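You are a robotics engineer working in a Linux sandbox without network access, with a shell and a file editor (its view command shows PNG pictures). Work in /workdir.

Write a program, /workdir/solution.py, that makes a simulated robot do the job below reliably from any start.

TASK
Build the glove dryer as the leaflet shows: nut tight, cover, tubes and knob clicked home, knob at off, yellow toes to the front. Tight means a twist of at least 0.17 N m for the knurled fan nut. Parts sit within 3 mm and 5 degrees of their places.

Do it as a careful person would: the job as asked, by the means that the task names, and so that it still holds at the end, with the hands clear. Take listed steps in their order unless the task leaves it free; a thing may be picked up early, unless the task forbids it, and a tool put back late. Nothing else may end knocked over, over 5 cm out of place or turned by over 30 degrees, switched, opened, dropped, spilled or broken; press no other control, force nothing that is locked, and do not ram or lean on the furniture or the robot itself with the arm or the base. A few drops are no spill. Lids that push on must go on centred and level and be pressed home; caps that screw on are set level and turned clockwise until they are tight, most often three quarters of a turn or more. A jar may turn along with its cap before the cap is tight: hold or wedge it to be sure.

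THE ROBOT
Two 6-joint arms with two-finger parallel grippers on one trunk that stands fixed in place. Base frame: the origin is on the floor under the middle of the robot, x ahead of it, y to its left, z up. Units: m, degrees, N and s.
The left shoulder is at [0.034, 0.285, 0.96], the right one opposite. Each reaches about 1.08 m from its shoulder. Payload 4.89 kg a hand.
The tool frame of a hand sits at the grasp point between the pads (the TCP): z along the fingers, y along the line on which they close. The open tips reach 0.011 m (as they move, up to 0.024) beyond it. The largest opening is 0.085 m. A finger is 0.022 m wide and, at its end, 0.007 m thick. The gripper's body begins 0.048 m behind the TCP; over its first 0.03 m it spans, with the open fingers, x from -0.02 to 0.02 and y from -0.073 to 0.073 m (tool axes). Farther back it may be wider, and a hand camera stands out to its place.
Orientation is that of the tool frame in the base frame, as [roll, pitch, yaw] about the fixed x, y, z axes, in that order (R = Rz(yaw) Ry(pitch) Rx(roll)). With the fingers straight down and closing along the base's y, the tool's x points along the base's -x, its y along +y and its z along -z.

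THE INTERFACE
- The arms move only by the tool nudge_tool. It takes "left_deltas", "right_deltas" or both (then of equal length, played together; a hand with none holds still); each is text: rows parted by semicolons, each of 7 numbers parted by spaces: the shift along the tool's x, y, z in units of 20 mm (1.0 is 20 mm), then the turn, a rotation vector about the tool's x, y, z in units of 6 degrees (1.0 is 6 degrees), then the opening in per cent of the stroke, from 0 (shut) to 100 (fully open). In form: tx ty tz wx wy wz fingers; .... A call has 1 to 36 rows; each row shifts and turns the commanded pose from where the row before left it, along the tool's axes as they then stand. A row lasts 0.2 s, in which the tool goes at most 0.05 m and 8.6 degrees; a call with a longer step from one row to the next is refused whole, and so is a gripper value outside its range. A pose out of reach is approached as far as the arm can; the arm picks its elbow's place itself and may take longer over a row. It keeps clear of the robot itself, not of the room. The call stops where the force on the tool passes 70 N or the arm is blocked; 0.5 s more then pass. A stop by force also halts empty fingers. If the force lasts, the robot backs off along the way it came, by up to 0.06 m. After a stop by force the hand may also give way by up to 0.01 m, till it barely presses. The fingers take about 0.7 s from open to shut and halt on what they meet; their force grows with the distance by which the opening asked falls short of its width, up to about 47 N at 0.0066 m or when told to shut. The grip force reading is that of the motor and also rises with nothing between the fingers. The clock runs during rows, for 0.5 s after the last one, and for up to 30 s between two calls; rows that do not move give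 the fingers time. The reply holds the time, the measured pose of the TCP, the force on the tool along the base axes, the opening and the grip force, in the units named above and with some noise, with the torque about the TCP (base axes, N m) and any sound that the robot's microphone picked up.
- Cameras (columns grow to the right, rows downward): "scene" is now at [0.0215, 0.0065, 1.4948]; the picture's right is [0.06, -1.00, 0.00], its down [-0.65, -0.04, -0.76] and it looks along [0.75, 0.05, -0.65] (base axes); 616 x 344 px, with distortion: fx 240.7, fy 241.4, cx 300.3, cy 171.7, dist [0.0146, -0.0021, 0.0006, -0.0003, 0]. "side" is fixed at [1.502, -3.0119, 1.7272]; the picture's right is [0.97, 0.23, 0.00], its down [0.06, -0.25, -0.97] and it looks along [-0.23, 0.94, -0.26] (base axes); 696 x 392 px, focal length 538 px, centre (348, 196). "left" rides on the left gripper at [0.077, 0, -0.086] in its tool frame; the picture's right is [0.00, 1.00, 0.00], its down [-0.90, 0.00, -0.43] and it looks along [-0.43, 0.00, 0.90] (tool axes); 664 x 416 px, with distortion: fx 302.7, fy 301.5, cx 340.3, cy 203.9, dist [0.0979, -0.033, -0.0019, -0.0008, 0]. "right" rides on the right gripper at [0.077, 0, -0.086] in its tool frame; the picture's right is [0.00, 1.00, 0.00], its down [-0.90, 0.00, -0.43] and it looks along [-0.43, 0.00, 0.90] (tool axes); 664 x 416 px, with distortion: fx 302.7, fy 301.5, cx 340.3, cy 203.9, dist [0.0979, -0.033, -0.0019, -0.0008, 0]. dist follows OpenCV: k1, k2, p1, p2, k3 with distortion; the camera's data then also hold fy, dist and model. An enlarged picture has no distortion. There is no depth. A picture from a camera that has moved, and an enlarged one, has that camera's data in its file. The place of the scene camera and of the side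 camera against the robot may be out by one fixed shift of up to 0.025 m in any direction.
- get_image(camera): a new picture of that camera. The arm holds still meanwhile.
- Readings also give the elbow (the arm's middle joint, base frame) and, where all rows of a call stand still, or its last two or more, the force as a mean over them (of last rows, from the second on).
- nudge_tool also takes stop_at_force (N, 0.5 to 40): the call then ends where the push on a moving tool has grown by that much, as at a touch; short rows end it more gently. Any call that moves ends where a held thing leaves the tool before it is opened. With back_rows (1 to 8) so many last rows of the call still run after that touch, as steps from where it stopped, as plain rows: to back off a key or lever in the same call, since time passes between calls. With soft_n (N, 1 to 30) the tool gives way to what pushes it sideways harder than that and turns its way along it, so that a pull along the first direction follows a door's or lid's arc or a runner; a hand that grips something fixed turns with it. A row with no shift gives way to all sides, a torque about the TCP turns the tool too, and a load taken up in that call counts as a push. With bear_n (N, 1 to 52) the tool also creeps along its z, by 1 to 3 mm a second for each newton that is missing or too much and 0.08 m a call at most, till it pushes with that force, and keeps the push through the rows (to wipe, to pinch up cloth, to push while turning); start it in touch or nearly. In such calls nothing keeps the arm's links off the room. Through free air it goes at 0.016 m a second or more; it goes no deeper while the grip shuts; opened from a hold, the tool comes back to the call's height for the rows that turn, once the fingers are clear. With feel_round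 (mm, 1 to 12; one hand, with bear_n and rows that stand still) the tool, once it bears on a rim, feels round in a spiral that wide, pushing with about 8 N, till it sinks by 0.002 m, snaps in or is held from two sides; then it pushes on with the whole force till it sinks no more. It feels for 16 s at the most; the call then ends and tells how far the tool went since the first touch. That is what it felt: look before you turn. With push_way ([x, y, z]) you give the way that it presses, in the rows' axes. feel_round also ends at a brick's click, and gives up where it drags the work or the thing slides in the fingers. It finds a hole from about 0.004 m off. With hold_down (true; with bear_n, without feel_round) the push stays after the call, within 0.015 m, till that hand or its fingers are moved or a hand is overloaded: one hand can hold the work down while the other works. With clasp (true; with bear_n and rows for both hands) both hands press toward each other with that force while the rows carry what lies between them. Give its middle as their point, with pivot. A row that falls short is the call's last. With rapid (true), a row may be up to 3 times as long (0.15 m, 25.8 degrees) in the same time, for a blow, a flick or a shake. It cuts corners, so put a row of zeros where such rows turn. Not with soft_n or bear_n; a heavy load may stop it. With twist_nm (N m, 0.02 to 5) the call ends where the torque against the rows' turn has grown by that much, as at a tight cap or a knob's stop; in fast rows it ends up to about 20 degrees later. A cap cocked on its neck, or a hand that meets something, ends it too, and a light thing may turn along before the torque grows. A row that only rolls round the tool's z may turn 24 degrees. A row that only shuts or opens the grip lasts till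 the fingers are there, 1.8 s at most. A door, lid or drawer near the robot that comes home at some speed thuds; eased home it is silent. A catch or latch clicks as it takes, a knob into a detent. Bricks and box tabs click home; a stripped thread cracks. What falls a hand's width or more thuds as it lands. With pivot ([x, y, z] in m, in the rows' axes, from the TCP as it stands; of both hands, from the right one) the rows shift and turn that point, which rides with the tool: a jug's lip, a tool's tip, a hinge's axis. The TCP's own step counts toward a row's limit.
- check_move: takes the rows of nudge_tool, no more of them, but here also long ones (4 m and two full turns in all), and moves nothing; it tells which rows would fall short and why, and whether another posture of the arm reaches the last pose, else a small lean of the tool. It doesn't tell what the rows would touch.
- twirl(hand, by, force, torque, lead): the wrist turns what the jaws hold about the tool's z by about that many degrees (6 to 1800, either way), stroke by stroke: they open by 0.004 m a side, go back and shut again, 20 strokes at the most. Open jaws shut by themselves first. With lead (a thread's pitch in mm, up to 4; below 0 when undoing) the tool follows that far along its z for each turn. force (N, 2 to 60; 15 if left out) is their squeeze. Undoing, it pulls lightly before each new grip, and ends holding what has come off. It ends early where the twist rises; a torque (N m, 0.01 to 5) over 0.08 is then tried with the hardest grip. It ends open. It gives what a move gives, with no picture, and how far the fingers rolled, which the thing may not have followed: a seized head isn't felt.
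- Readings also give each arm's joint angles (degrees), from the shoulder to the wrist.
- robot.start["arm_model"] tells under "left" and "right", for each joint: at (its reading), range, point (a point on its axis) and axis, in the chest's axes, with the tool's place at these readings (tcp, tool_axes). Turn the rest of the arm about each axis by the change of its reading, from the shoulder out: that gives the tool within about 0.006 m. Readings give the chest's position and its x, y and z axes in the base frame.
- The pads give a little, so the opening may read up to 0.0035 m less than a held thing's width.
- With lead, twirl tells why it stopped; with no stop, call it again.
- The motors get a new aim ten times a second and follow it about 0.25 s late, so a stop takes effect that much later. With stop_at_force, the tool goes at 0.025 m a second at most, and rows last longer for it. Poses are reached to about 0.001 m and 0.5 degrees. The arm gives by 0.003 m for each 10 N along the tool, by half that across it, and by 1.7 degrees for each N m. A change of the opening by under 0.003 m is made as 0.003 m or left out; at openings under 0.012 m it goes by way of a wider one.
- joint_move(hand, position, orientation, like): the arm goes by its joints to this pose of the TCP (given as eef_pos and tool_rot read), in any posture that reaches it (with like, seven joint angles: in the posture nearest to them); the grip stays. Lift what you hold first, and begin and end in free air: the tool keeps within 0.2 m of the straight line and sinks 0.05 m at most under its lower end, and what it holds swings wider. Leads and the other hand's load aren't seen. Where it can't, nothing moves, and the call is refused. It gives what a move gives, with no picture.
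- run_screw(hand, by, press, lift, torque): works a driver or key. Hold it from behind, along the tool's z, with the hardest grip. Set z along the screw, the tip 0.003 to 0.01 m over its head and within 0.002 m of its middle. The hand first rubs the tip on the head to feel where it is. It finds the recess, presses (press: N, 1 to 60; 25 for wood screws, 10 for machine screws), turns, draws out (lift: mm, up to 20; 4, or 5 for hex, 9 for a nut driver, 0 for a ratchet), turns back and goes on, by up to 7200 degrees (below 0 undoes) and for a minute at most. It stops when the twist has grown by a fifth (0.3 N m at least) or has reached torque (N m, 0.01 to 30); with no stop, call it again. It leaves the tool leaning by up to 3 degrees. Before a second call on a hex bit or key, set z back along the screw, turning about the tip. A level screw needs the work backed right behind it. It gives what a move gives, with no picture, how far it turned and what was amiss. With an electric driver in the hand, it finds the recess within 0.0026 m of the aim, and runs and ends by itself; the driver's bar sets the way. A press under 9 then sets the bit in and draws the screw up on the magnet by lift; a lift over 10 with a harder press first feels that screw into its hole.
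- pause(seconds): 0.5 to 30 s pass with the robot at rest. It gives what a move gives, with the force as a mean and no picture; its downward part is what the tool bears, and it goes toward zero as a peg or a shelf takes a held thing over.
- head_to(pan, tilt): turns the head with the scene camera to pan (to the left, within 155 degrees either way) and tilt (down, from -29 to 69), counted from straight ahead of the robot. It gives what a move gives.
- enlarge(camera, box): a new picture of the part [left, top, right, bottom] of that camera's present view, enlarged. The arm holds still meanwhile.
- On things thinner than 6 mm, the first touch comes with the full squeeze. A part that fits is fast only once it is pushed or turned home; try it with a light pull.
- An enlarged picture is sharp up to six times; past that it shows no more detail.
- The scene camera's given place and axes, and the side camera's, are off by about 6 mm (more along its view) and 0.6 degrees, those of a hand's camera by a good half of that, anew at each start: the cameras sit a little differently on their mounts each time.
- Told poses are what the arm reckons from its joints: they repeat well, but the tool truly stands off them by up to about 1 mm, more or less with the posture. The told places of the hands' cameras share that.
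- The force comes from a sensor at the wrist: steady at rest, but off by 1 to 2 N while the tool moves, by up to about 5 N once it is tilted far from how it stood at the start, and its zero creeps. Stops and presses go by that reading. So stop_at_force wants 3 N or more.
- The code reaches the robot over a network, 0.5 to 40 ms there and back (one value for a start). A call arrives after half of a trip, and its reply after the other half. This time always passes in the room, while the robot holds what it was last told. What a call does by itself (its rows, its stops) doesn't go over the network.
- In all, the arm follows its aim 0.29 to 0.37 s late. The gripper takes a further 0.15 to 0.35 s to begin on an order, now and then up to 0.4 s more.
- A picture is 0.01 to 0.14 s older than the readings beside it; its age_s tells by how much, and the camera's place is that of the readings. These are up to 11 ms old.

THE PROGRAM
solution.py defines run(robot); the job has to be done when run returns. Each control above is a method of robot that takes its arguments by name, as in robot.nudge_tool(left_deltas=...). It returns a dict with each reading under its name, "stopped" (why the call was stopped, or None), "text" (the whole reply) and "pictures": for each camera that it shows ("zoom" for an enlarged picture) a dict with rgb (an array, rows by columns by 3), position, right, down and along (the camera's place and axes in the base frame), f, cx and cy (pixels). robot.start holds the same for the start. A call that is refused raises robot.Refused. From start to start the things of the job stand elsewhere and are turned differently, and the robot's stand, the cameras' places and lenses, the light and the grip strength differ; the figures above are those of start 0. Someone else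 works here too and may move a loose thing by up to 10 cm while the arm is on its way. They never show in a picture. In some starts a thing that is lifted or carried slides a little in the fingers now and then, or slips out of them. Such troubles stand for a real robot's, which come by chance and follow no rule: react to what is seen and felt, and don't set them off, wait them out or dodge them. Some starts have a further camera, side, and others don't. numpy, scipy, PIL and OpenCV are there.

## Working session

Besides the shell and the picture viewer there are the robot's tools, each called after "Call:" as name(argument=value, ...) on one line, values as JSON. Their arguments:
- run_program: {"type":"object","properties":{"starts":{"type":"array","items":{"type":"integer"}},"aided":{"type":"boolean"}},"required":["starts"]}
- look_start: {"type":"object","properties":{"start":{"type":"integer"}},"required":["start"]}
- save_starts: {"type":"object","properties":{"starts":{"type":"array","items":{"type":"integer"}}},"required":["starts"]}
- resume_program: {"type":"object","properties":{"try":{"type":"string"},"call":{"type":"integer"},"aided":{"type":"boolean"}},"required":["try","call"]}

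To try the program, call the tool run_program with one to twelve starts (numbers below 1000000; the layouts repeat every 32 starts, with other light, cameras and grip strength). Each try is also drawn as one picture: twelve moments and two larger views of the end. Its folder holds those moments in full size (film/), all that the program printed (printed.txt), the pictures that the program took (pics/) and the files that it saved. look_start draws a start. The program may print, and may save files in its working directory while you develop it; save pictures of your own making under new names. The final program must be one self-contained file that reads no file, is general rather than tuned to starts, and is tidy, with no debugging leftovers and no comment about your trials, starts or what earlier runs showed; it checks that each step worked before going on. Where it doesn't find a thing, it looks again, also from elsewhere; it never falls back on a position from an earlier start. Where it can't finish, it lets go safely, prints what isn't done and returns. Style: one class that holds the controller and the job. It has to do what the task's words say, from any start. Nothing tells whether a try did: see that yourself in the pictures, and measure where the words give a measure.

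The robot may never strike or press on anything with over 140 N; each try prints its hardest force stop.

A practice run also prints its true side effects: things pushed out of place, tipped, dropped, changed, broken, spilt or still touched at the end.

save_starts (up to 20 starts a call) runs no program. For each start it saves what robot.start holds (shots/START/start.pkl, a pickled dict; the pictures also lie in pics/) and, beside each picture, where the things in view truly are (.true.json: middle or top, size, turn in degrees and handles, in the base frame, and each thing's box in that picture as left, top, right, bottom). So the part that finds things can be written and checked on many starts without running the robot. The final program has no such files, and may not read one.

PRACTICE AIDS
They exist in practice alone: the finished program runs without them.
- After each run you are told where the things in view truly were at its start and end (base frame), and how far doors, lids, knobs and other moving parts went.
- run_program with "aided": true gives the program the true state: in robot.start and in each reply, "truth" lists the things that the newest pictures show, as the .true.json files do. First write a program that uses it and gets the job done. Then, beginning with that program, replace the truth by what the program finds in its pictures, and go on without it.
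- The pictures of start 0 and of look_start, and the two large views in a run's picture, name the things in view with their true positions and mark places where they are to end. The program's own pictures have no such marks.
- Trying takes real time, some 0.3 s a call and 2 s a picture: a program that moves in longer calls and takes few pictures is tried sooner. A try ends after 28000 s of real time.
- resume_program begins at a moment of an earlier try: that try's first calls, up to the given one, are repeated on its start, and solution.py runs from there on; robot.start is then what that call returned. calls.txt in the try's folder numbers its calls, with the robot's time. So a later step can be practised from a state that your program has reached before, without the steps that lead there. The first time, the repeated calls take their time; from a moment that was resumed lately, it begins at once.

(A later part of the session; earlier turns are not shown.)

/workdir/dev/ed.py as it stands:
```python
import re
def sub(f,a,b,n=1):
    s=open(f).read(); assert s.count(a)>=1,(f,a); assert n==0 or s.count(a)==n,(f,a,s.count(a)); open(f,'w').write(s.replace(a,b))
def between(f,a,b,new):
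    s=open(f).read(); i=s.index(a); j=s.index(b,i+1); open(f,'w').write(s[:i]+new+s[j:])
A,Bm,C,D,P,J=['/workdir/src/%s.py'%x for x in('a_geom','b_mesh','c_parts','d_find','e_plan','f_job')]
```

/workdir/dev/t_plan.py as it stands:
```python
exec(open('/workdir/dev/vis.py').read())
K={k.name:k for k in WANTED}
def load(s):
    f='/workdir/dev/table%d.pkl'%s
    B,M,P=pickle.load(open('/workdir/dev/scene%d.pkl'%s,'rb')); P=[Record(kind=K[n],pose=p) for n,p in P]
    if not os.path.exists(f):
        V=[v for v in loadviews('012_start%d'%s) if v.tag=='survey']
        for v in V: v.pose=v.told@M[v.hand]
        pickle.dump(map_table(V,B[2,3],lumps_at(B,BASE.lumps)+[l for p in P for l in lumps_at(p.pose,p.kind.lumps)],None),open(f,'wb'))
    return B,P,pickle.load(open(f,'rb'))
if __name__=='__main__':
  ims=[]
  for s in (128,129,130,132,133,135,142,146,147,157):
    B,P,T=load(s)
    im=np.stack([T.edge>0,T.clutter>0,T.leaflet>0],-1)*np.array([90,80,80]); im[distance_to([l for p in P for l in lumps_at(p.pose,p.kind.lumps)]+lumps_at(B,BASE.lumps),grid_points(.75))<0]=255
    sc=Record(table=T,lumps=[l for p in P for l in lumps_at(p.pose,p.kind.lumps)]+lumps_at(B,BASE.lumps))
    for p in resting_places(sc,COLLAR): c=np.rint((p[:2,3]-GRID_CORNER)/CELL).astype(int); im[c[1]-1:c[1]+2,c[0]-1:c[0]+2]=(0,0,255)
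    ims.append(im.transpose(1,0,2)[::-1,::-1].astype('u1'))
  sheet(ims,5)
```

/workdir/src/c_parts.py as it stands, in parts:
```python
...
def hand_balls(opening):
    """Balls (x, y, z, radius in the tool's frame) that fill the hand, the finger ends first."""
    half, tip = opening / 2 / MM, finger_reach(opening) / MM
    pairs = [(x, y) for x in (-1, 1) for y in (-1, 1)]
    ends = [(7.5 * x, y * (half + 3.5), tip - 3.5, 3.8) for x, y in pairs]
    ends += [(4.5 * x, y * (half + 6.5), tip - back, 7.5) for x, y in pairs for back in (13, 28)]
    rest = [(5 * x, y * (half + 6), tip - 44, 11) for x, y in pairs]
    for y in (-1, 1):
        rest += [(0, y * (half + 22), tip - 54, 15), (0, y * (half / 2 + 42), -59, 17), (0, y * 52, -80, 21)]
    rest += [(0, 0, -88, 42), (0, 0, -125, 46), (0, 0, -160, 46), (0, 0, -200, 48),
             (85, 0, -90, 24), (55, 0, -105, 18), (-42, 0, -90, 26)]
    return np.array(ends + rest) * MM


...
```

```bash
cd /workdir && cat dev/t_far.py; cat /tmp/why.py; cat dev/hook.py; cat dev/mk.sh; cat src/a_geom.py
```

```text
exec(open('/workdir/dev/t_job.py').read().rsplit("if __name__",1)[0])
for a in sys.argv[1:]:
    B,P,T=loadany(a); j=job(B,P,T)
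    for p in P:
        c=apply(p.pose,[p.kind.mesh.centre])[0]; r=min(norm((c-shoulder_of(h))[:2]) for h in HANDS)
        if r<.995: continue
        t=time.process_time(); now=options(j.scene(p),p.kind,p.pose[None]).costs.min(); m=plan_fetch(j.scene(p),p); bare=Record(table=T,lumps=j.dryer().lumps); m2=plan_fetch(bare,p)
        f=lambda m:'inf' if np.isinf(m.cost) else '%s eff %.1f pen %.1f cost %.1f w%.0f/%.0f tilt %.0f q %s tip %s'%(m.hand,m.effort,m.grip.penalty,m.cost,m.grip.width*1e3,m.grip.opening*1e3,180-lean(p.pose@m.grip.pose),solve_arm(m.hand,p.pose@m.grip.pose)[0][2:].round(),(apply(m.grip.pose,[[0,0,finger_reach(m.grip.width)]])[0]*1e3).round())
        print(a,p.kind.name,c[:2].round(2),'r %.3f now %.1f'%(r,now),'|',f(m),'| bare','%.1f'%getattr(m2,'effort',np.inf),'t %.1f'%(time.process_time()-t),flush=True)
exec(open('/workdir/dev/t_job.py').read().rsplit("if __name__",1)[0])
_cp=clears_part
for a in sys.argv[1:]:
    B,P,T=loadany(a); j=job(B,P,T)
    p=max(P,key=lambda p:min(norm((apply(p.pose,[p.kind.mesh.centre])[0]-shoulder_of(h))[:2]) for h in HANDS))
    clears_part=lambda g,l:True
    H=pinches(p,'right'); ok=np.array([_cp(g,p.kind.lumps) for g in H]); print(a,p.kind.name,p.pose[:3,3],'yaw %.0f'%heading(p.pose[:3,0]),'reachable',len(H),'clear',ok.sum(),'base',B[:3,3],heading(B[:3,0]))
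    if not H: continue
    tools=p.pose@np.stack([g.pose for g in H]); q,u,ch=solve_arm('right',tools); balls=np.stack([g.balls for g in H]); sc=j.scene(p)
    f,b=clearances(sc,tools,ch,balls)
    own=np.array([(distance_to(p.kind.lumps,apply(g.pose@shift(0,0,-np.arange(0,.05,.008)),g.balls[:,:3]))-g.balls[:,3]).min() for g in H])
    for k in np.argsort(-np.minimum(np.minimum(f,b),.01)-.001*ok)[:5]:
        g=H[k]; print('  ',ok[k],'own %.1f f %.0f b %.0f tilt %.0f pen %.1f w%.0f/%.0f'%(own[k]*1e3,f[k]*1e3,b[k]*1e3,180-lean(tools[k]),g.penalty,g.width*1e3,g.opening*1e3),q[k,2:].round(),(apply(g.pose,[[0,0,finger_reach(g.width)]])[0]*1e3).round(),'chain room',((room_at(sc,ch[k])-ARM_RADIUS)*1e3).round(),'cost %.1f'%tool_costs(sc,'right',tools[k:k+1],[g],.014)[0])


# ===== development hook (not part of the final program) =====
import builtins, glob, os, pickle, sys, time, traceback
np.set_printoptions(suppress=True,linewidth=200,precision=4)
_log=open('log.txt','a',buffering=1); os.makedirs('v',exist_ok=True)
_S=Record(n=0,calls=0,job=None,truth=None,depth=0,last=None,tf=None)
MAX_SWEEPS=7; RESUME=None; DROPS={}; STOP_AFTER=None
def log(*a): builtins.print('  '*_S.depth+' '.join(str(x) for x in a),file=_log)
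def print(*a): log('PRINT',*a); builtins.print('t=%.0f'%(_S.job.readings['t'] if _S.job else 0),*a)
_NAMES={'glove dryer base':'base','knurled fan nut':'fan nut','air filter':'filter','fan cover':'cover','timer knob':'knob','scent cartridge':'cartridge','seal collar':'collar','short air tube':'short tube','long air tube':'long tube'}
def _vs(kind,pose):
    if not _S.truth: return ''
    c=apply(pose,[kind.mesh.centre])[0]; m=[t for t in _S.truth if _NAMES.get(t['name'],t['name'])==kind.name and 'centre' in t]
    if not m: return 'truth-'
    t=min(m,key=lambda t:norm(c-t['centre'])); d=(c-t['centre'])*1e3
    return 'truth-' if norm(d)>70 else 'est-true %s yaw %.1f'%(d.round(1),wrap(heading(pose[:3,0])-t.get('yaw',0),kind.period or 1e-3))
def _fmt(x):
    if isinstance(x,np.ndarray) and x.shape==(4,4): return '<%.4f %.4f %.4f l%.0f h%.0f>'%(*x[:3,3],lean(x),heading(x[:3,0]))
    if isinstance(x,Record):
        if hasattr(x,'grip') and hasattr(x,'end'): return 'MOVE(%s %s %s tool%s w%.0f -> %s tool%s cost %.1f %s)'%(x.part.kind.name,x.hand,_fmt(x.start),_fmt(x.start@x.grip.pose),x.grip.width*1e3,_fmt(x.end),_fmt(x.end@x.grip.pose),x.cost,'site' if x.place else 'table')
        if hasattr(x,'support'): return 'fit(sup %.2f match %.2f seen %d vals %s%s)'%(x.support,getattr(x,'match',0),x.seen,(x.values[:7]*[1e3,1e3,1e3,1,1,1,100]).round(1),' beside %.1f above %.1f lean %.1f turned %.1f'%(x.beside*1e3,x.above*1e3,x.leans,x.turned) if hasattr(x,'beside') else '')
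        if hasattr(x,'kind'): return '[%s %s]'%(x.kind.name,_fmt(x.pose))
        if hasattr(x,'pyramid'): return 'view%d'%x.n
        if hasattr(x,'vias'): return 'route(room %.0f cost %.2f %s)'%(x.room*1e3,x.cost,' '.join(map(_fmt,x.vias)))
        return getattr(x,'name','R')
    if isinstance(x,(list,tuple)): return '[%s]'%' '.join(map(_fmt,x)) if len(x)<4 else '[%d]'%len(x)
    if isinstance(x,float): return '%.4g'%x
    return '.' if isinstance(x,np.ndarray) else str(x)
_make_view=make_view
def make_view(picture,hand,tool,opening):
    v=_make_view(picture,hand,tool,opening); v.n=_S.n; _S.n+=1; j=_S.job
    p={k:picture[k] for k in ('position','right','down','along','f','cx','cy')}
    p.update(jpg=cv2.imencode('.jpg',np.ascontiguousarray(picture['rgb']),[cv2.IMWRITE_JPEG_QUALITY,97,cv2.IMWRITE_JPEG_SAMPLING_FACTOR,cv2.IMWRITE_JPEG_SAMPLING_FACTOR_444])[1],hand=hand,tool=tool,width=opening,truth=_S.truth,mounts=j.mounts,base=j.base,filled=[p.filled for p in j.places],call=_S.calls,
             load=j.load and (j.load.kind.name,j.load.pose),parts=[(q.kind.name,q.pose) for q in j.parts])
    pickle.dump(p,open('v/%03d.pkl'%v.n,'wb')); return v
_call=GloveDryer.call
def call(self,control,**k):
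    t=self.readings['t']; _S.calls+=1
    try: r=_call(self,control,**k)
    except Exception as e: log('#%d'%_S.calls,control,'RAISED',repr(e)[:300]); raise
    if r.get('truth'): _S.truth=r['truth']
    if control=='enlarge': return r
    hs=[h for h in HANDS if h+'_deltas' in k or k.get('hand')==h]; o={a:(round(b,1) if isinstance(b,float) else b) for a,b in k.items() if not a.endswith('deltas') and a not in('hand','push_way')}
    heard=[l for l in r['text'].splitlines() if l.startswith('heard')]
    log('#%d t%.0f'%(_S.calls,r['t']),'' if control=='nudge_tool' else control,' '.join('%s%s %s w%.1f/%.1f g%.0f F%s'%(h[0].upper(),k.get(h+'_deltas','').count(';')+1,_fmt(self.tool(h)),self.width(h)*1e3,self.opening[h]*1e3,r[h+'_grasp_force'],np.round(r[h+'_contact_force']).astype(int)) for h in hs),o or '',('STOP '+r['stopped'][:150]) if r['stopped'] else '',*heard)
    return r
GloveDryer.call=call
def _dump(j):
    if _S.last is not j.table: _S.tf=os.path.abspath('v/table%04d.pkl'%_S.calls); pickle.dump(j.table,open(_S.tf,'wb')); _S.last=j.table
    pickle.dump(dict(base=j.base,tablefile=os.path.basename(_S.tf),flags=[(p.filled,p.fast,p.checked) for p in j.places],filled=[p.filled for p in j.places],parts=[(q.kind.name,q.pose) for q in j.parts],extra=[(q.wobble,q.lift) for q in j.parts],mounts=j.mounts,aim=j.aim,opening=j.opening,sweeps=j.sweeps,n=_S.n),open('v/state%04d.pkl'%_S.calls,'wb'))
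def _wrap(owner,name,enter=True,skip=0):
    f=getattr(owner,name,None) if owner else globals().get(name)
    if not f: return
    def g(*a,**k):
        d=name+'('+', '.join(map(_fmt,a[skip:]))+')'; t=time.process_time()
        if name=='next_move':
            _dump(a[0])
            if STOP_AFTER is not None and sum(p.checked for p in a[0].places)>=STOP_AFTER: raise Stuck('DEV: stop')
        if enter: log(d); _S.depth+=1
        try: r=f(*a,**k)
        finally:
            if enter: _S.depth-=1
        dt=time.process_time()-t
        if not enter: log(d,'=',_fmt(r),'cpu %.1f'%dt if dt>1 else '')
        if name=='look_at_part': log('  now',_fmt(a[2]),_vs(a[2].kind,a[2].pose))
        if name=='find_in_hand': log('  ',_fmt(r.pose),'moved',(untwist(inverse(a[1])@r.pose)*[1e3,1e3,1e3,1,1,1]).round(1),_vs(a[0],r.pose))
        if name=='trim_to_mark': log('  MARK',a[1].n,'%.1f'%wrap(heading(r[:3,0])-heading(a[0][:3,0])),_vs(KNOB,r))
        if name=='find_at_place': log('  AT',a[0].kind.name,[v.n for v in a[2]],_vs(a[0].kind,r.pose))
        if name=='calibrate': log('  mounts',[(untwist(m)*[1e3,1e3,1e3,1,1,1]).round(1) for m in r[1].values()])
        if name=='take_stock' and a[0].base is not None:
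            j=a[0]; log('base',_fmt(j.base),_vs(BASE,j.base),'parts',len(j.parts),'of',len(j.open_places())); [log('  ',_fmt(p),'%.2f'%getattr(p,'score',0),_vs(p.kind,p.pose)) for p in j.parts]
        return r
    if owner: setattr(owner,name,g)
    else: globals()[name]=g
for _n in 'survey take_stock park pick bring_over let_go set_down install insert tighten press_home adjust secure free_hands look_at_part withdraw'.split(): _wrap(GloveDryer,_n,True,1)
_wrap(GloveDryer,'next_move',False,1)
for _n in 'find_in_hand find_at_place plan_route calibrate trim_to_mark'.split(): _wrap(None,_n,False,9)
_locate=locate
def locate(*a,**k):
    r=_locate(*a,**k); n=sys._getframe(1).f_code.co_name
    if n in('look_at_part','refit_base'): log('see' if n[0]=='l' else 'base',_fmt(a[2]),_fmt(r),_vs(BASE,r.pose) if n[0]=='r' else '')
    return r
_sweep=GloveDryer.sweep
def sweep(self):
    if self.sweeps>=MAX_SWEEPS: raise Stuck('DEV: enough sweeps')
    return _sweep(self)
GloveDryer.sweep=sweep
_insert=GloveDryer.insert
def insert(self,place,goal):
    r=_insert(self,place,goal); log('SEAT',place.kind.name,r,'miss',((self.tool(self.load.hand)-goal)[:3,3]*1e3).round(1),'tilt %.0f'%(180-lean(goal)),'fast',place.fast); return r
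GloveDryer.insert=insert
_bring=GloveDryer.bring_over
def bring_over(self,end,height):
    n=self.load.kind.name
    if DROPS.get(n):
        share=DROPS[n].pop(0)
        if share:
            hand=self.load.hand; goal=end@inverse(self.load.pose); goal=raised(hand,goal,goal[2,3]+height)
            rt=plan_route(self.scene(),hand,self.aim[hand],goal,self.opening[hand],outer_points(self.load.kind,self.load.pose)); vs=rt.vias or [self.aim[hand],goal]
            self.move({hand:vs[0]}); self.move({hand:blend(hand,vs[0],vs[1],np.array([share]))[0]}); log('DEV DROP',n); self.set_fingers(hand,self.width(hand)+.006); self.mind_load()
    return _bring(self,end,height)
GloveDryer.bring_over=bring_over
def _resume(j,robot):
    run,c=RESUME; d=pickle.load(open('/workdir/runs/%s/v/state%04d.pkl'%(run,c),'rb')); K={p.kind.name:p.kind for p in j.places}
    j.table=pickle.load(open('/workdir/runs/%s/v/%s'%(run,d['tablefile']),'rb')); j.base,j.mounts,j.aim,j.opening,j.sweeps=(d[k] for k in('base','mounts','aim','opening','sweeps'))
    for p,f in zip(j.places,d['flags']): p.filled,p.fast,p.checked=f
    j.set_filled(j.places[0],j.places[0].filled); j.parts=[loose(K[n],p,*e) for (n,p),e in zip(d['parts'],d['extra'])]; j.up_to_date=True; _S.calls=c; _S.n=d['n']
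    robot.start['pictures']={h:{'rgb':np.zeros((416,664,3))} for h in HANDS}
def run(robot):
    j=_S.job=GloveDryer(robot); _S.truth=robot.start.get('truth'); t=time.time()
    try:
        if RESUME: _resume(j,robot)
        j.build()
    except Exception: log(traceback.format_exc()); builtins.print(traceback.format_exc()[-600:])
    import resource
    log('END t %.0f calls %d views %d cpu %.0f real %.0f MB %.0f'%(j.readings['t'],_S.calls,_S.n,time.process_time(),time.time()-t,resource.getrusage(0).ru_maxrss/1024))
#!/bin/bash
# mk.sh       -> solution.py with the logging hook;   mk.sh final -> the plain program
cd /workdir; if [ "$1" = final ]; then cat src/[a-f]_*.py > solution.py; else cat src/[a-f]_*.py dev/hook.py $1 > solution.py; fi
python3 -m py_compile solution.py && wc -l solution.py
import functools
import itertools
from types import SimpleNamespace as Record

import cv2
import numpy as np
from scipy.spatial.transform import Rotation

MM = 0.001
HANDS = ("left", "right")


# --------------------------------------------------------------------------------------
# Poses: 4 x 4 matrices, angles in degrees. Most functions also take stacks of them.
# --------------------------------------------------------------------------------------

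def shift(x=0.0, y=0.0, z=0.0):
    x, y, z = np.broadcast_arrays(x, y, z)
    pose = np.tile(np.eye(4), x.shape + (1, 1))
    pose[..., :3, 3] = np.stack([x, y, z], -1)
    return pose


def turn(axis, degrees):
    angle = np.radians(degrees)
    i, j = {"x": (1, 2), "y": (2, 0), "z": (0, 1)}[axis]
    pose = np.tile(np.eye(4), np.shape(angle) + (1, 1))
    pose[..., i, i] = pose[..., j, j] = np.cos(angle)
    pose[..., j, i] = np.sin(angle)
    pose[..., i, j] = -np.sin(angle)
    return pose


def twist(values):
    """The pose with this shift (m) and rotation vector (degrees)."""
    pose = shift(*values[:3])
    pose[:3, :3] = Rotation.from_rotvec(values[3:6], degrees=True).as_matrix()
    return pose


def untwist(pose):
    return np.r_[pose[:3, 3], Rotation.from_matrix(pose[:3, :3]).as_rotvec(degrees=True)]


def inverse(pose):
    return np.linalg.inv(pose)


def apply(pose, points):
    """The points (n x 3) moved by a pose, or by each pose of a stack."""
    return np.asarray(points) @ np.swapaxes(pose[..., :3, :3], -1, -2) + pose[..., None, :3, 3]


def norm(vectors):
    return np.linalg.norm(vectors, axis=-1)


def unit(vectors):
    return vectors / np.maximum(norm(vectors), 1e-12)[..., None]


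def dot(first, second):
    return (first * second).sum(-1)


def wrap(degrees, period=360.0):
    return (degrees + period / 2) % period - period / 2


def heading(vector):
    return np.degrees(np.arctan2(vector[..., 1], vector[..., 0]))


def lean(pose):
    """The angle between a pose's z axis and the vertical."""
    return np.degrees(np.arccos(np.clip(pose[..., 2, 2], -1, 1)))


def level(pose):
    """The pose's turn without its lean."""
    return turn("z", heading(pose[:3, 0])) @ turn("x", 180 * (pose[2, 2] < 0))


def hand_down(yaw=0.0, tilt=0.0):
    """Fingers down, then tipped toward the heading yaw; the camera is on the side facing away."""
    return turn("z", yaw) @ turn("y", 180.0 - np.asarray(tilt, float))


# --------------------------------------------------------------------------------------
# The arms. The left one is the mirror image of the right one.
# --------------------------------------------------------------------------------------

ARM_ROOT = np.array([0.06, -0.42, 0.96])
UPPER_ARM, FOREARM, WRIST_ASIDE, WRIST_AHEAD, HAND_LENGTH = 0.425, 0.392, 0.134, 0.0998, 0.2422
JOINT_LOW = np.array([-100.0, -60.0, 6.0, -40.0, 22.0, -171.0])
JOINT_HIGH = np.array([100.0, 105.0, 150.0, 265.0, 158.0, 171.0])
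MIRROR = np.diag([1.0, -1.0, 1.0, 1.0])
UP = np.array([0.0, 0.0, 1.0])


def as_right_arm(hand, pose):
    return MIRROR @ pose @ MIRROR if hand == "left" else pose


def shoulder_of(hand):
    return as_right_arm(hand, shift(*ARM_ROOT))[:3, 3]


def arm_plane(point, aside):
    """Swing angle and axes of the arm's plane when the point lies so far to the side of it."""
    offset = point - ARM_ROOT
    swing = np.arctan2(offset[..., 1], offset[..., 0]) - np.arcsin(
        np.clip(aside / np.maximum(norm(offset[..., :2]), 1e-6), -1, 1))
    ahead = np.stack([np.cos(swing), np.sin(swing), 0 * swing], -1)
    return swing, ahead, np.cross(UP, ahead)


def solve_arm(hand, pose):
    """Joint angles for tool poses, whether they are usable, and the chain of joint centres."""
    pose = as_right_arm(hand, pose)
    tool_x, tool_z = pose[..., :3, 0], pose[..., :3, 2]
    wrist3 = pose[..., :3, 3] - HAND_LENGTH * tool_z
    swing, ahead, left = arm_plane(wrist3, WRIST_ASIDE)
    bend = np.arccos(np.clip(dot(tool_z, left), -1, 1))
    pitch = np.arctan2(dot(tool_z, ahead), -tool_z[..., 2])
    link = np.cos(pitch)[..., None] * ahead + np.sin(pitch)[..., None] * UP
    roll = np.arctan2(dot(np.cross(-link, tool_x), tool_z), dot(-link, tool_x))
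    wrist2 = wrist3 - WRIST_AHEAD * link
    wrist1 = wrist2 - WRIST_ASIDE * left
    out, high = dot(wrist1 - ARM_ROOT, ahead), wrist1[..., 2] - ARM_ROOT[2]
    cosine = (out ** 2 + high ** 2 - UPPER_ARM ** 2 - FOREARM ** 2) / (2 * UPPER_ARM * FOREARM)
    elbow = np.arccos(np.clip(cosine, -1, 1))
    shoulder = np.arctan2(out, high) - np.arctan2(FOREARM * np.sin(elbow),
                                                  UPPER_ARM + FOREARM * np.cos(elbow))
    joints = np.degrees(np.stack([swing, shoulder, elbow, shoulder + elbow + pitch, bend, roll], -1))
    usable = ((joints > JOINT_LOW) & (joints < JOINT_HIGH)).all(-1)
    middle = ARM_ROOT + UPPER_ARM * (np.sin(shoulder)[..., None] * ahead + np.cos(shoulder)[..., None] * UP)
    chain = np.stack([middle, wrist1, wrist2, wrist3], -2)
    return joints, usable, chain * [1, -1, 1] if hand == "left" else chain


def blend(hand, start, end, shares):
    """Tool poses on the straight line from start to end, the wrist's joints turning evenly."""
    ends = np.stack([start, end])
    joints = solve_arm(hand, ends)[0]
    wrists = np.stack([joints[:, 3] - joints[:, 1] - joints[:, 2], joints[:, 4], joints[:, 5]], -1)
    values = np.hstack([as_right_arm(hand, ends)[:, :3, 3], wrists])
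    x, y, z, pitch, bend, roll = (values[0] + np.outer(shares, values[1] - values[0])).T
    swing = arm_plane(np.stack([x, y, z], -1), WRIST_ASIDE + HAND_LENGTH * np.cos(np.radians(bend)))[0]
    poses = shift(x, y, z) @ hand_down(np.degrees(swing), pitch) @ turn("x", bend - 90) @ turn("z", roll)
    return as_right_arm(hand, poses)
```

```bash
cd /workdir && cat > /tmp/p.py <<'EOF'
exec(open('/workdir/dev/ed.py').read())
sub(C,"""    rest += [(0, 0, -88, 42), (0, 0, -125, 46), (0, 0, -160, 46), (0, 0, -200, 48),
             (85, 0, -90, 24), (55, 0, -105, 18), (-42, 0, -90, 26)]
""","""    rest += [(0, y, -68, 22) for y in (-25, 0, 25)] + [(0, 0, -135, 42), (0, 0, -165, 44), (0, 0, -200, 48)]
    rest += [(26 * np.cos(angle), 26 * np.sin(angle), -100, 14) for angle in np.radians(range(0, 360, 45))]
    rest += [(-46, 6 * y, -91 + 9 * z, 15) for y, z in pairs] + [(85, 0, -90, 24), (55, 0, -105, 18)]
""")
EOF
python3 /tmp/p.py && python3 dev/t_far.py 018_start139 130 && python3 /tmp/why.py 018_start139 130
```

```text
018_start139 fan [ 1.   -0.09] r 1.000 now inf | right eff 15.5 pen 7.0 cost 21.1 w41/58 tilt 25 q [   9.  118.  100. -170.] tip [13. -0. 10.] | bare 15.5 t 4.0
018_start139 collar [1.08 0.41] r 1.017 now 5.7 | left eff 8.7 pen 3.4 cost 14.5 w47/62 tilt 30 q [ 26. 136.  86.  -7.] tip [ 7. -0.  6.] | bare 8.7 t 2.8
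130 long tube [ 1.11 -0.26] r 1.058 now inf | inf | bare inf t 1.5
018_start139 collar [1.077  0.4085 0.7383] yaw -0 reachable 0 clear 0.0 base [ 0.8534 -0.2076  0.7383] -90.89636982900304
130 long tube [ 1.1474 -0.312   0.7592] yaw -48 reachable 183 clear 166 base [ 0.8818 -0.2146  0.7412] -45.05506029023965
   True own 8.3 f -7 b -12 tilt 45 pen 7.2 w34/56 [  0. 128. 122.  38.] [ -7.  -2. 122.] chain room [187.  14.   8.  76.] cost inf
   True own 8.4 f 4 b -14 tilt 45 pen 9.2 w34/63 [   3.  138.  109. -146.] [-3. -2. 82.] chain room [191.   8.   4.  68.] cost inf
   True own 8.4 f 0 b -15 tilt 40 pen 5.6 w35/64 [   0.  131.  107. -145.] [ 0. -2. 86.] chain room [191.  20.  16.  84.] cost inf
   True own 9.1 f -13 b -16 tilt 30 pen 9.2 w34/61 [   0.  118.  104. -142.] [ -3.  -1. 122.] chain room [206.  60.  60. 113.] cost inf
   True own 8.5 f 6 b -17 tilt 45 pen 7.1 w35/65 [   0.  137.  109. -146.] [ 0. -3. 79.] chain room [183.   4.  -0.  66.] cost inf
```

```bash
cd /workdir && for f in runs/01[3-8]_start*/log.txt; do grep -n -B1 "PRINT.*slipped" $f >/dev/null && { echo "== $f"; grep -n "left the tool\|slipped\|heard" $f | grep -v snap | cut -c1-260; }; done; cat dev/t_job.py
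```

```text
== runs/013_start128/log.txt
212:  #136 t350+1.8  R6 <0.8804 -0.1867 0.9099 l179 h180> w23.9/0.0 F[ 0  0 -1]   heard: pop
329:    #194 t439+1.3  R6 <0.7856 -0.1879 0.8698 l171 h179> w0.0/0.0 F[0 0 0]  STOP stopped in row 5 (right hand): the held thing left the tool; the commanded pose is now the measured one
330:PRINT trying again: the knob slipped out of the fingers
== runs/014_start132/log.txt
221:    #145 t361+1.5  R7 <0.9206 -0.0235 0.9588 l160 h-169> w0.0/0.0 F[0 0 0]  STOP stopped in row 4 (right hand): the held thing left the tool; the commanded pose is now the measured one heard: thud, thud
222:PRINT trying again: the cartridge slipped out of the fingers
== runs/014_start133/log.txt
326:  #199 t462+2.1  R1 <0.6310 0.3898 0.7662 l160 h-120> w54.4/44.5 F[ 0 -1  2]  STOP stopped in row 1 (right hand): the held thing left the tool; the commanded pose is now the measured one
371:PRINT trying again: the collar slipped out of the fingers
379:  #252 t510+2.3  L8 <0.5005 0.1095 1.1197 l180 h151> w85.2/85.0 F[0 0 0] R8 <0.5015 -0.1098 1.1194 l179 h-151> w85.2/85.0 F[0 0 0]   heard: thud, thud, thud
== runs/014_start157/log.txt
269:      #167 t419+1.4  R3 <0.6990 -0.0756 0.8416 l170 h-163> w0.0/0.0 F[-2  0  2]  STOP stopped in row 3 (right hand): the held thing left the tool; the commanded pose is now the measured one
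270:PRINT trying again: the knob slipped out of the fingers
372:      #243 t507+1.6  R17 <0.7469 -0.0637 0.8749 l172 h-168> w0.0/0.0 F[-1  1  0]  STOP stopped in row 4 (right hand): the held thing left the tool; the commanded pose is now the measured one
373:PRINT trying again: the knob slipped out of the fingers
443:      #300 t556+0.9  R1 <0.8297 0.0051 0.8247 l179 h-149> w30.8/0.0 F[1 2 6]   heard: pop
== runs/016_start131/log.txt
358:PRINT trying again, as the collar slipped out of the fingers
360:  #239 t489  R5 <0.9155 -0.0812 0.9092 l170 h180> w44.8/44.5 g1 F[0 1 0] {'stop_at_force': 15} STOP stopped in row 5 (right hand): the held thing left the tool; the commanded pose is now the measured one
367:  #242 t496  L8 <0.4995 0.1094 1.1200 l180 h151> w85.3/85.0 g0 F[0 1 0] R8 <0.5003 -0.1101 1.1201 l179 h-151> w84.8/85.0 g0 F[ 0 -1  0]   heard: thud, thud
534:PRINT trying again, as the collar slipped out of the fingers
543:  #414 t654  L8 <0.4997 0.1094 1.1198 l179 h151> w84.8/85.0 g0 F[0 0 0] R8 <0.4996 -0.1101 1.1210 l180 h-151> w85.3/85.0 g0 F[ 0 -1  0]   heard: thud, thud
== runs/016_start157/log.txt
346:PRINT trying again, as the collar slipped out of the fingers
354:  #215 t472  L7 <0.4996 0.1792 1.1188 l180 h179> w84.6/85.0 g0 F[ 0 -1  0] R7 <0.4996 -0.1793 1.1192 l180 h-179> w85.0/85.0 g0 F[0 1 0]   heard: thud, thud, thud
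503:  #377 t616  L1 <1.0044 0.3478 0.7650 l140 h-45> w54.2/44.5 g1 F[ 0  0 -2]  STOP stopped in row 1 (left hand): the held thing left the tool; the commanded pose is now the measured one
== runs/017_start136/log.txt
309:PRINT trying again, as the collar slipped out of the fingers
385:  #256 t520  R3 <0.6575 0.2389 0.7637 l180 h-135> w45.2/44.5 g3 F[0 0 0]  STOP stopped in row 3 (right hand): the held thing left the tool; the commanded pose is now the measured one
488:  #309 t615  R3 <0.6679 0.1003 0.7629 l180 h-150> w45.6/44.5 g2 F[0 0 0]  STOP stopped in row 3 (right hand): the held thing left the tool; the commanded pose is now the measured one
777:    #467 t908  L3 <0.4407 0.2457 0.8062 l160 h150> w67.7/67.5 g0 F[ 1  1 -1]   heard: thud, thud
== runs/017_start150/log.txt
112:    #89 t112  R3 <0.6684 -0.0036 0.8593 l180 h-150> w0.0/0.0 g30 F[ 1  0 -1]  STOP stopped in row 3 (right hand): the held thing left the tool; the commanded pose is now the measured one
113:PRINT trying again, as the fan nut slipped out of the fingers
== runs/017_start151/log.txt
395:PRINT trying again, as the collar slipped out of the fingers
437:  #337 t540  R3 <0.7321 0.1144 0.7635 l170 h-165> w45.2/44.5 g2 F[0 0 2]  STOP stopped in row 3 (right hand): the held thing left the tool; the commanded pose is now the measured one
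553:  #398 t671  L3 <0.7291 0.4572 0.7637 l140 h120> w44.7/44.5 g1 F[ 3  3 -1]  STOP stopped in row 3 (left hand): the held thing left the tool; the commanded pose is now the measured one
== runs/017_start155/log.txt
313:PRINT trying again, as the collar slipped out of the fingers
409:  #269 t531  R3 <0.6956 0.0472 0.7641 l170 h-150> w46.9/44.5 g6 F[ 0 -1  0]  STOP stopped in row 3 (right hand): the held thing left the tool; the commanded pose is now the measured one
== runs/018_start140/log.txt
353:  #223 t469  R3 <0.8554 0.1215 0.7662 l160 h-150> w45.2/44.5 g2 F[ 0 -1  0]  STOP stopped in row 3 (right hand): the held thing left the tool; the commanded pose is now the measured one
395:PRINT trying again, as the collar slipped out of the fingers
== runs/018_start141/log.txt
189:    #129 t350  R6 <0.7518 -0.2209 0.9109 l180 h-170> w0.0/0.0 g30 F[-1  0  0]  STOP stopped in row 4 (right hand): the held thing left the tool; the commanded pose is now the measured one
190:PRINT trying again, as the cover slipped out of the fingers
265:    #193 t423  R3 <0.6412 0.0885 0.8593 l139 h-60> w24.7/0.0 g2 F[0 0 1]  STOP stopped in row 3 (right hand): the held thing left the tool; the commanded pose is now the measured one
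266:    #194 t424  R1 <0.6412 0.0885 0.8593 l139 h-60> w0.0/0.0 g29 F[1 0 1]   heard: thud, thud
267:PRINT trying again, as the cover slipped out of the fingers
== runs/018_start151/log.txt
241:    #184 t390  R7 <0.7684 -0.1326 0.8911 l180 h-161> w54.3/54.0 g0 F[0 0 0]  STOP stopped in row 6 (right hand): the held thing left the tool; the commanded pose is now the measured one heard: thud
244:PRINT trying again, as the filter slipped out of the fingers
465:  #330 t582  R3 <0.7937 0.0353 0.7635 l170 h135> w45.5/44.5 g2 F[0 0 0]  STOP stopped in row 3 (right hand): the held thing left the tool; the commanded pose is now the measured one
566:  #383 t687  L3 <0.7106 0.2536 0.7647 l170 h120> w44.7/44.5 g0 F[2 1 0]  STOP stopped in row 3 (left hand): the held thing left the tool; the commanded pose is now the measured one
797:    #510 t927  L9 <0.7373 -0.0751 0.9581 l180 h179> w0.0/0.0 g22 F[1 1 0]  STOP stopped in row 9 (left hand): the held thing left the tool; the commanded pose is now the measured one heard: thud
798:PRINT trying again, as the short tube slipped out of the fingers
== runs/018_start154/log.txt
274:PRINT trying again, as the filter slipped out of the fingers
exec(open('/workdir/dev/t_plan.py').read().rsplit("if __name__",1)[0])
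def job(B,P,T,filled=()):
    j=GloveDryer.__new__(GloveDryer); j.steps=leaflet_steps(); j.places=[p for st in j.steps for p in st]; j.base=B; j.table=T; j.load=None; j.built=BASE.mesh
    j.parts=P
    for p,f in zip(j.places,filled): p.filled=f
    return j
def settle_on(B,k,p):
    p=p.copy(); p[2,3]+=B[2,3]-apply(p,k.mesh.corners)[:,2].min(); return loose(k,p)
def loadany(a):
    if '_' not in a:
        B,P,T=load(int(a)); return B,[settle_on(B,p.kind,p.pose) for p in P],T
    d=pickle.load(open(sorted(glob.glob('/workdir/runs/%s/v/state*.pkl'%a))[0],'rb')); return d['base'],[loose(K[n],p) for n,p in d['parts']],d.get('table') or pickle.load(open('/workdir/runs/%s/v/%s'%(a,d['tablefile']),'rb'))
def dry(s,B,P,T,routes=True,filled=(),only=None):
    j=job(B,P,T,filled)
    aim={h:as_right_arm(h,PARKED) for h in HANDS}; out=[]; t=time.process_time(); n=0
    for step in j.steps:
        for _ in range(16):
            if all(p.filled for p in step): break
            try: m=j.next_move(step)
            except Setback as e:
                pl=j.most_hemmed_in([q for q in step if not q.filled]); c=[p for p in j.parts if p.kind is pl.kind]
                out.append('\n  FAIL %s site %.1f %s\n'%(pl.kind.name,site_options(j.scene(),pl,B).costs.min(),[(apply(p.pose,[p.kind.mesh.centre])[0,:2].round(2),round(heading(p.pose[:3,2 if 80<lean(p.pose)<100 else 0])),round(options(j.scene(p),p.kind,p.pose[None]).costs.min(),1)) for p in c])); pl.filled=True
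                if c: j.forget(c[0])
                continue
            a,b=m.start@m.grip.pose,m.end@m.grip.pose; k=m.part.kind; back=shift(0,0,-m.grip.back); n+=1; rr=''
            sc=j.scene(m.part); ca=tool_costs(sc,m.hand,a[None],[m.grip],.014)[0]; cb=tool_costs(sc,m.hand,b[None],[m.grip],m.place.travel+.005 if m.place else .014)[0]
            if routes:
                r1=plan_route(j.scene(),m.hand,aim[m.hand],a@back,m.grip.width+PLAY,[]); cg=outer_points(k,inverse(m.grip.pose)); tr=m.place.travel if m.place else .004
                hv=raised(m.hand,b,b[2,3]+tr+.035); r2=plan_route(sc,m.hand,raised(m.hand,a,a[2,3]+.014),hv,m.grip.width,cg); r3=plan_route(sc,m.hand,hv,shift(0,0,tr+.004)@b,m.grip.width,cg)
                r4=plan_route(j.scene(m.part,filled=[m.place] if m.place else []),m.hand,b@back,as_right_arm(m.hand,PARKED),m.grip.width+PLAY,[])
                rr=''.join(' R%d:%.0f/%.1f'%(i,r.room*1e3,r.cost) for i,r in enumerate((r1,r2,r3,r4)) if r.room<.002 or r.cost>2.2)
                aim={h:as_right_arm(h,PARKED) for h in HANDS}; aim[m.hand]=b@back
            if not m.place or rr or max(ca,cb)>3 or m.grip.penalty>0: out.append('%s%s w%.0f %s%.0f:%.0f>%.0f:%.0f%s'%(k.name[-3:] if k is NUT else k.name[:4],'' if m.place else '~' if lean(m.end)<1 or lean(m.end)>179 else '_',m.grip.width*1e3,m.hand[0].upper(),180-lean(a),ca,180-lean(b),cb,rr))
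            j.forget(m.part)
            if m.place: m.place.filled=True
            else: j.parts.append(loose(k,m.end))
    print(s,'moves',n,'t %.0f'%(time.process_time()-t),', '.join(out),flush=True)
if __name__=='__main__':
    for s in sys.argv[1:]: dry(s,*loadany(s))
```

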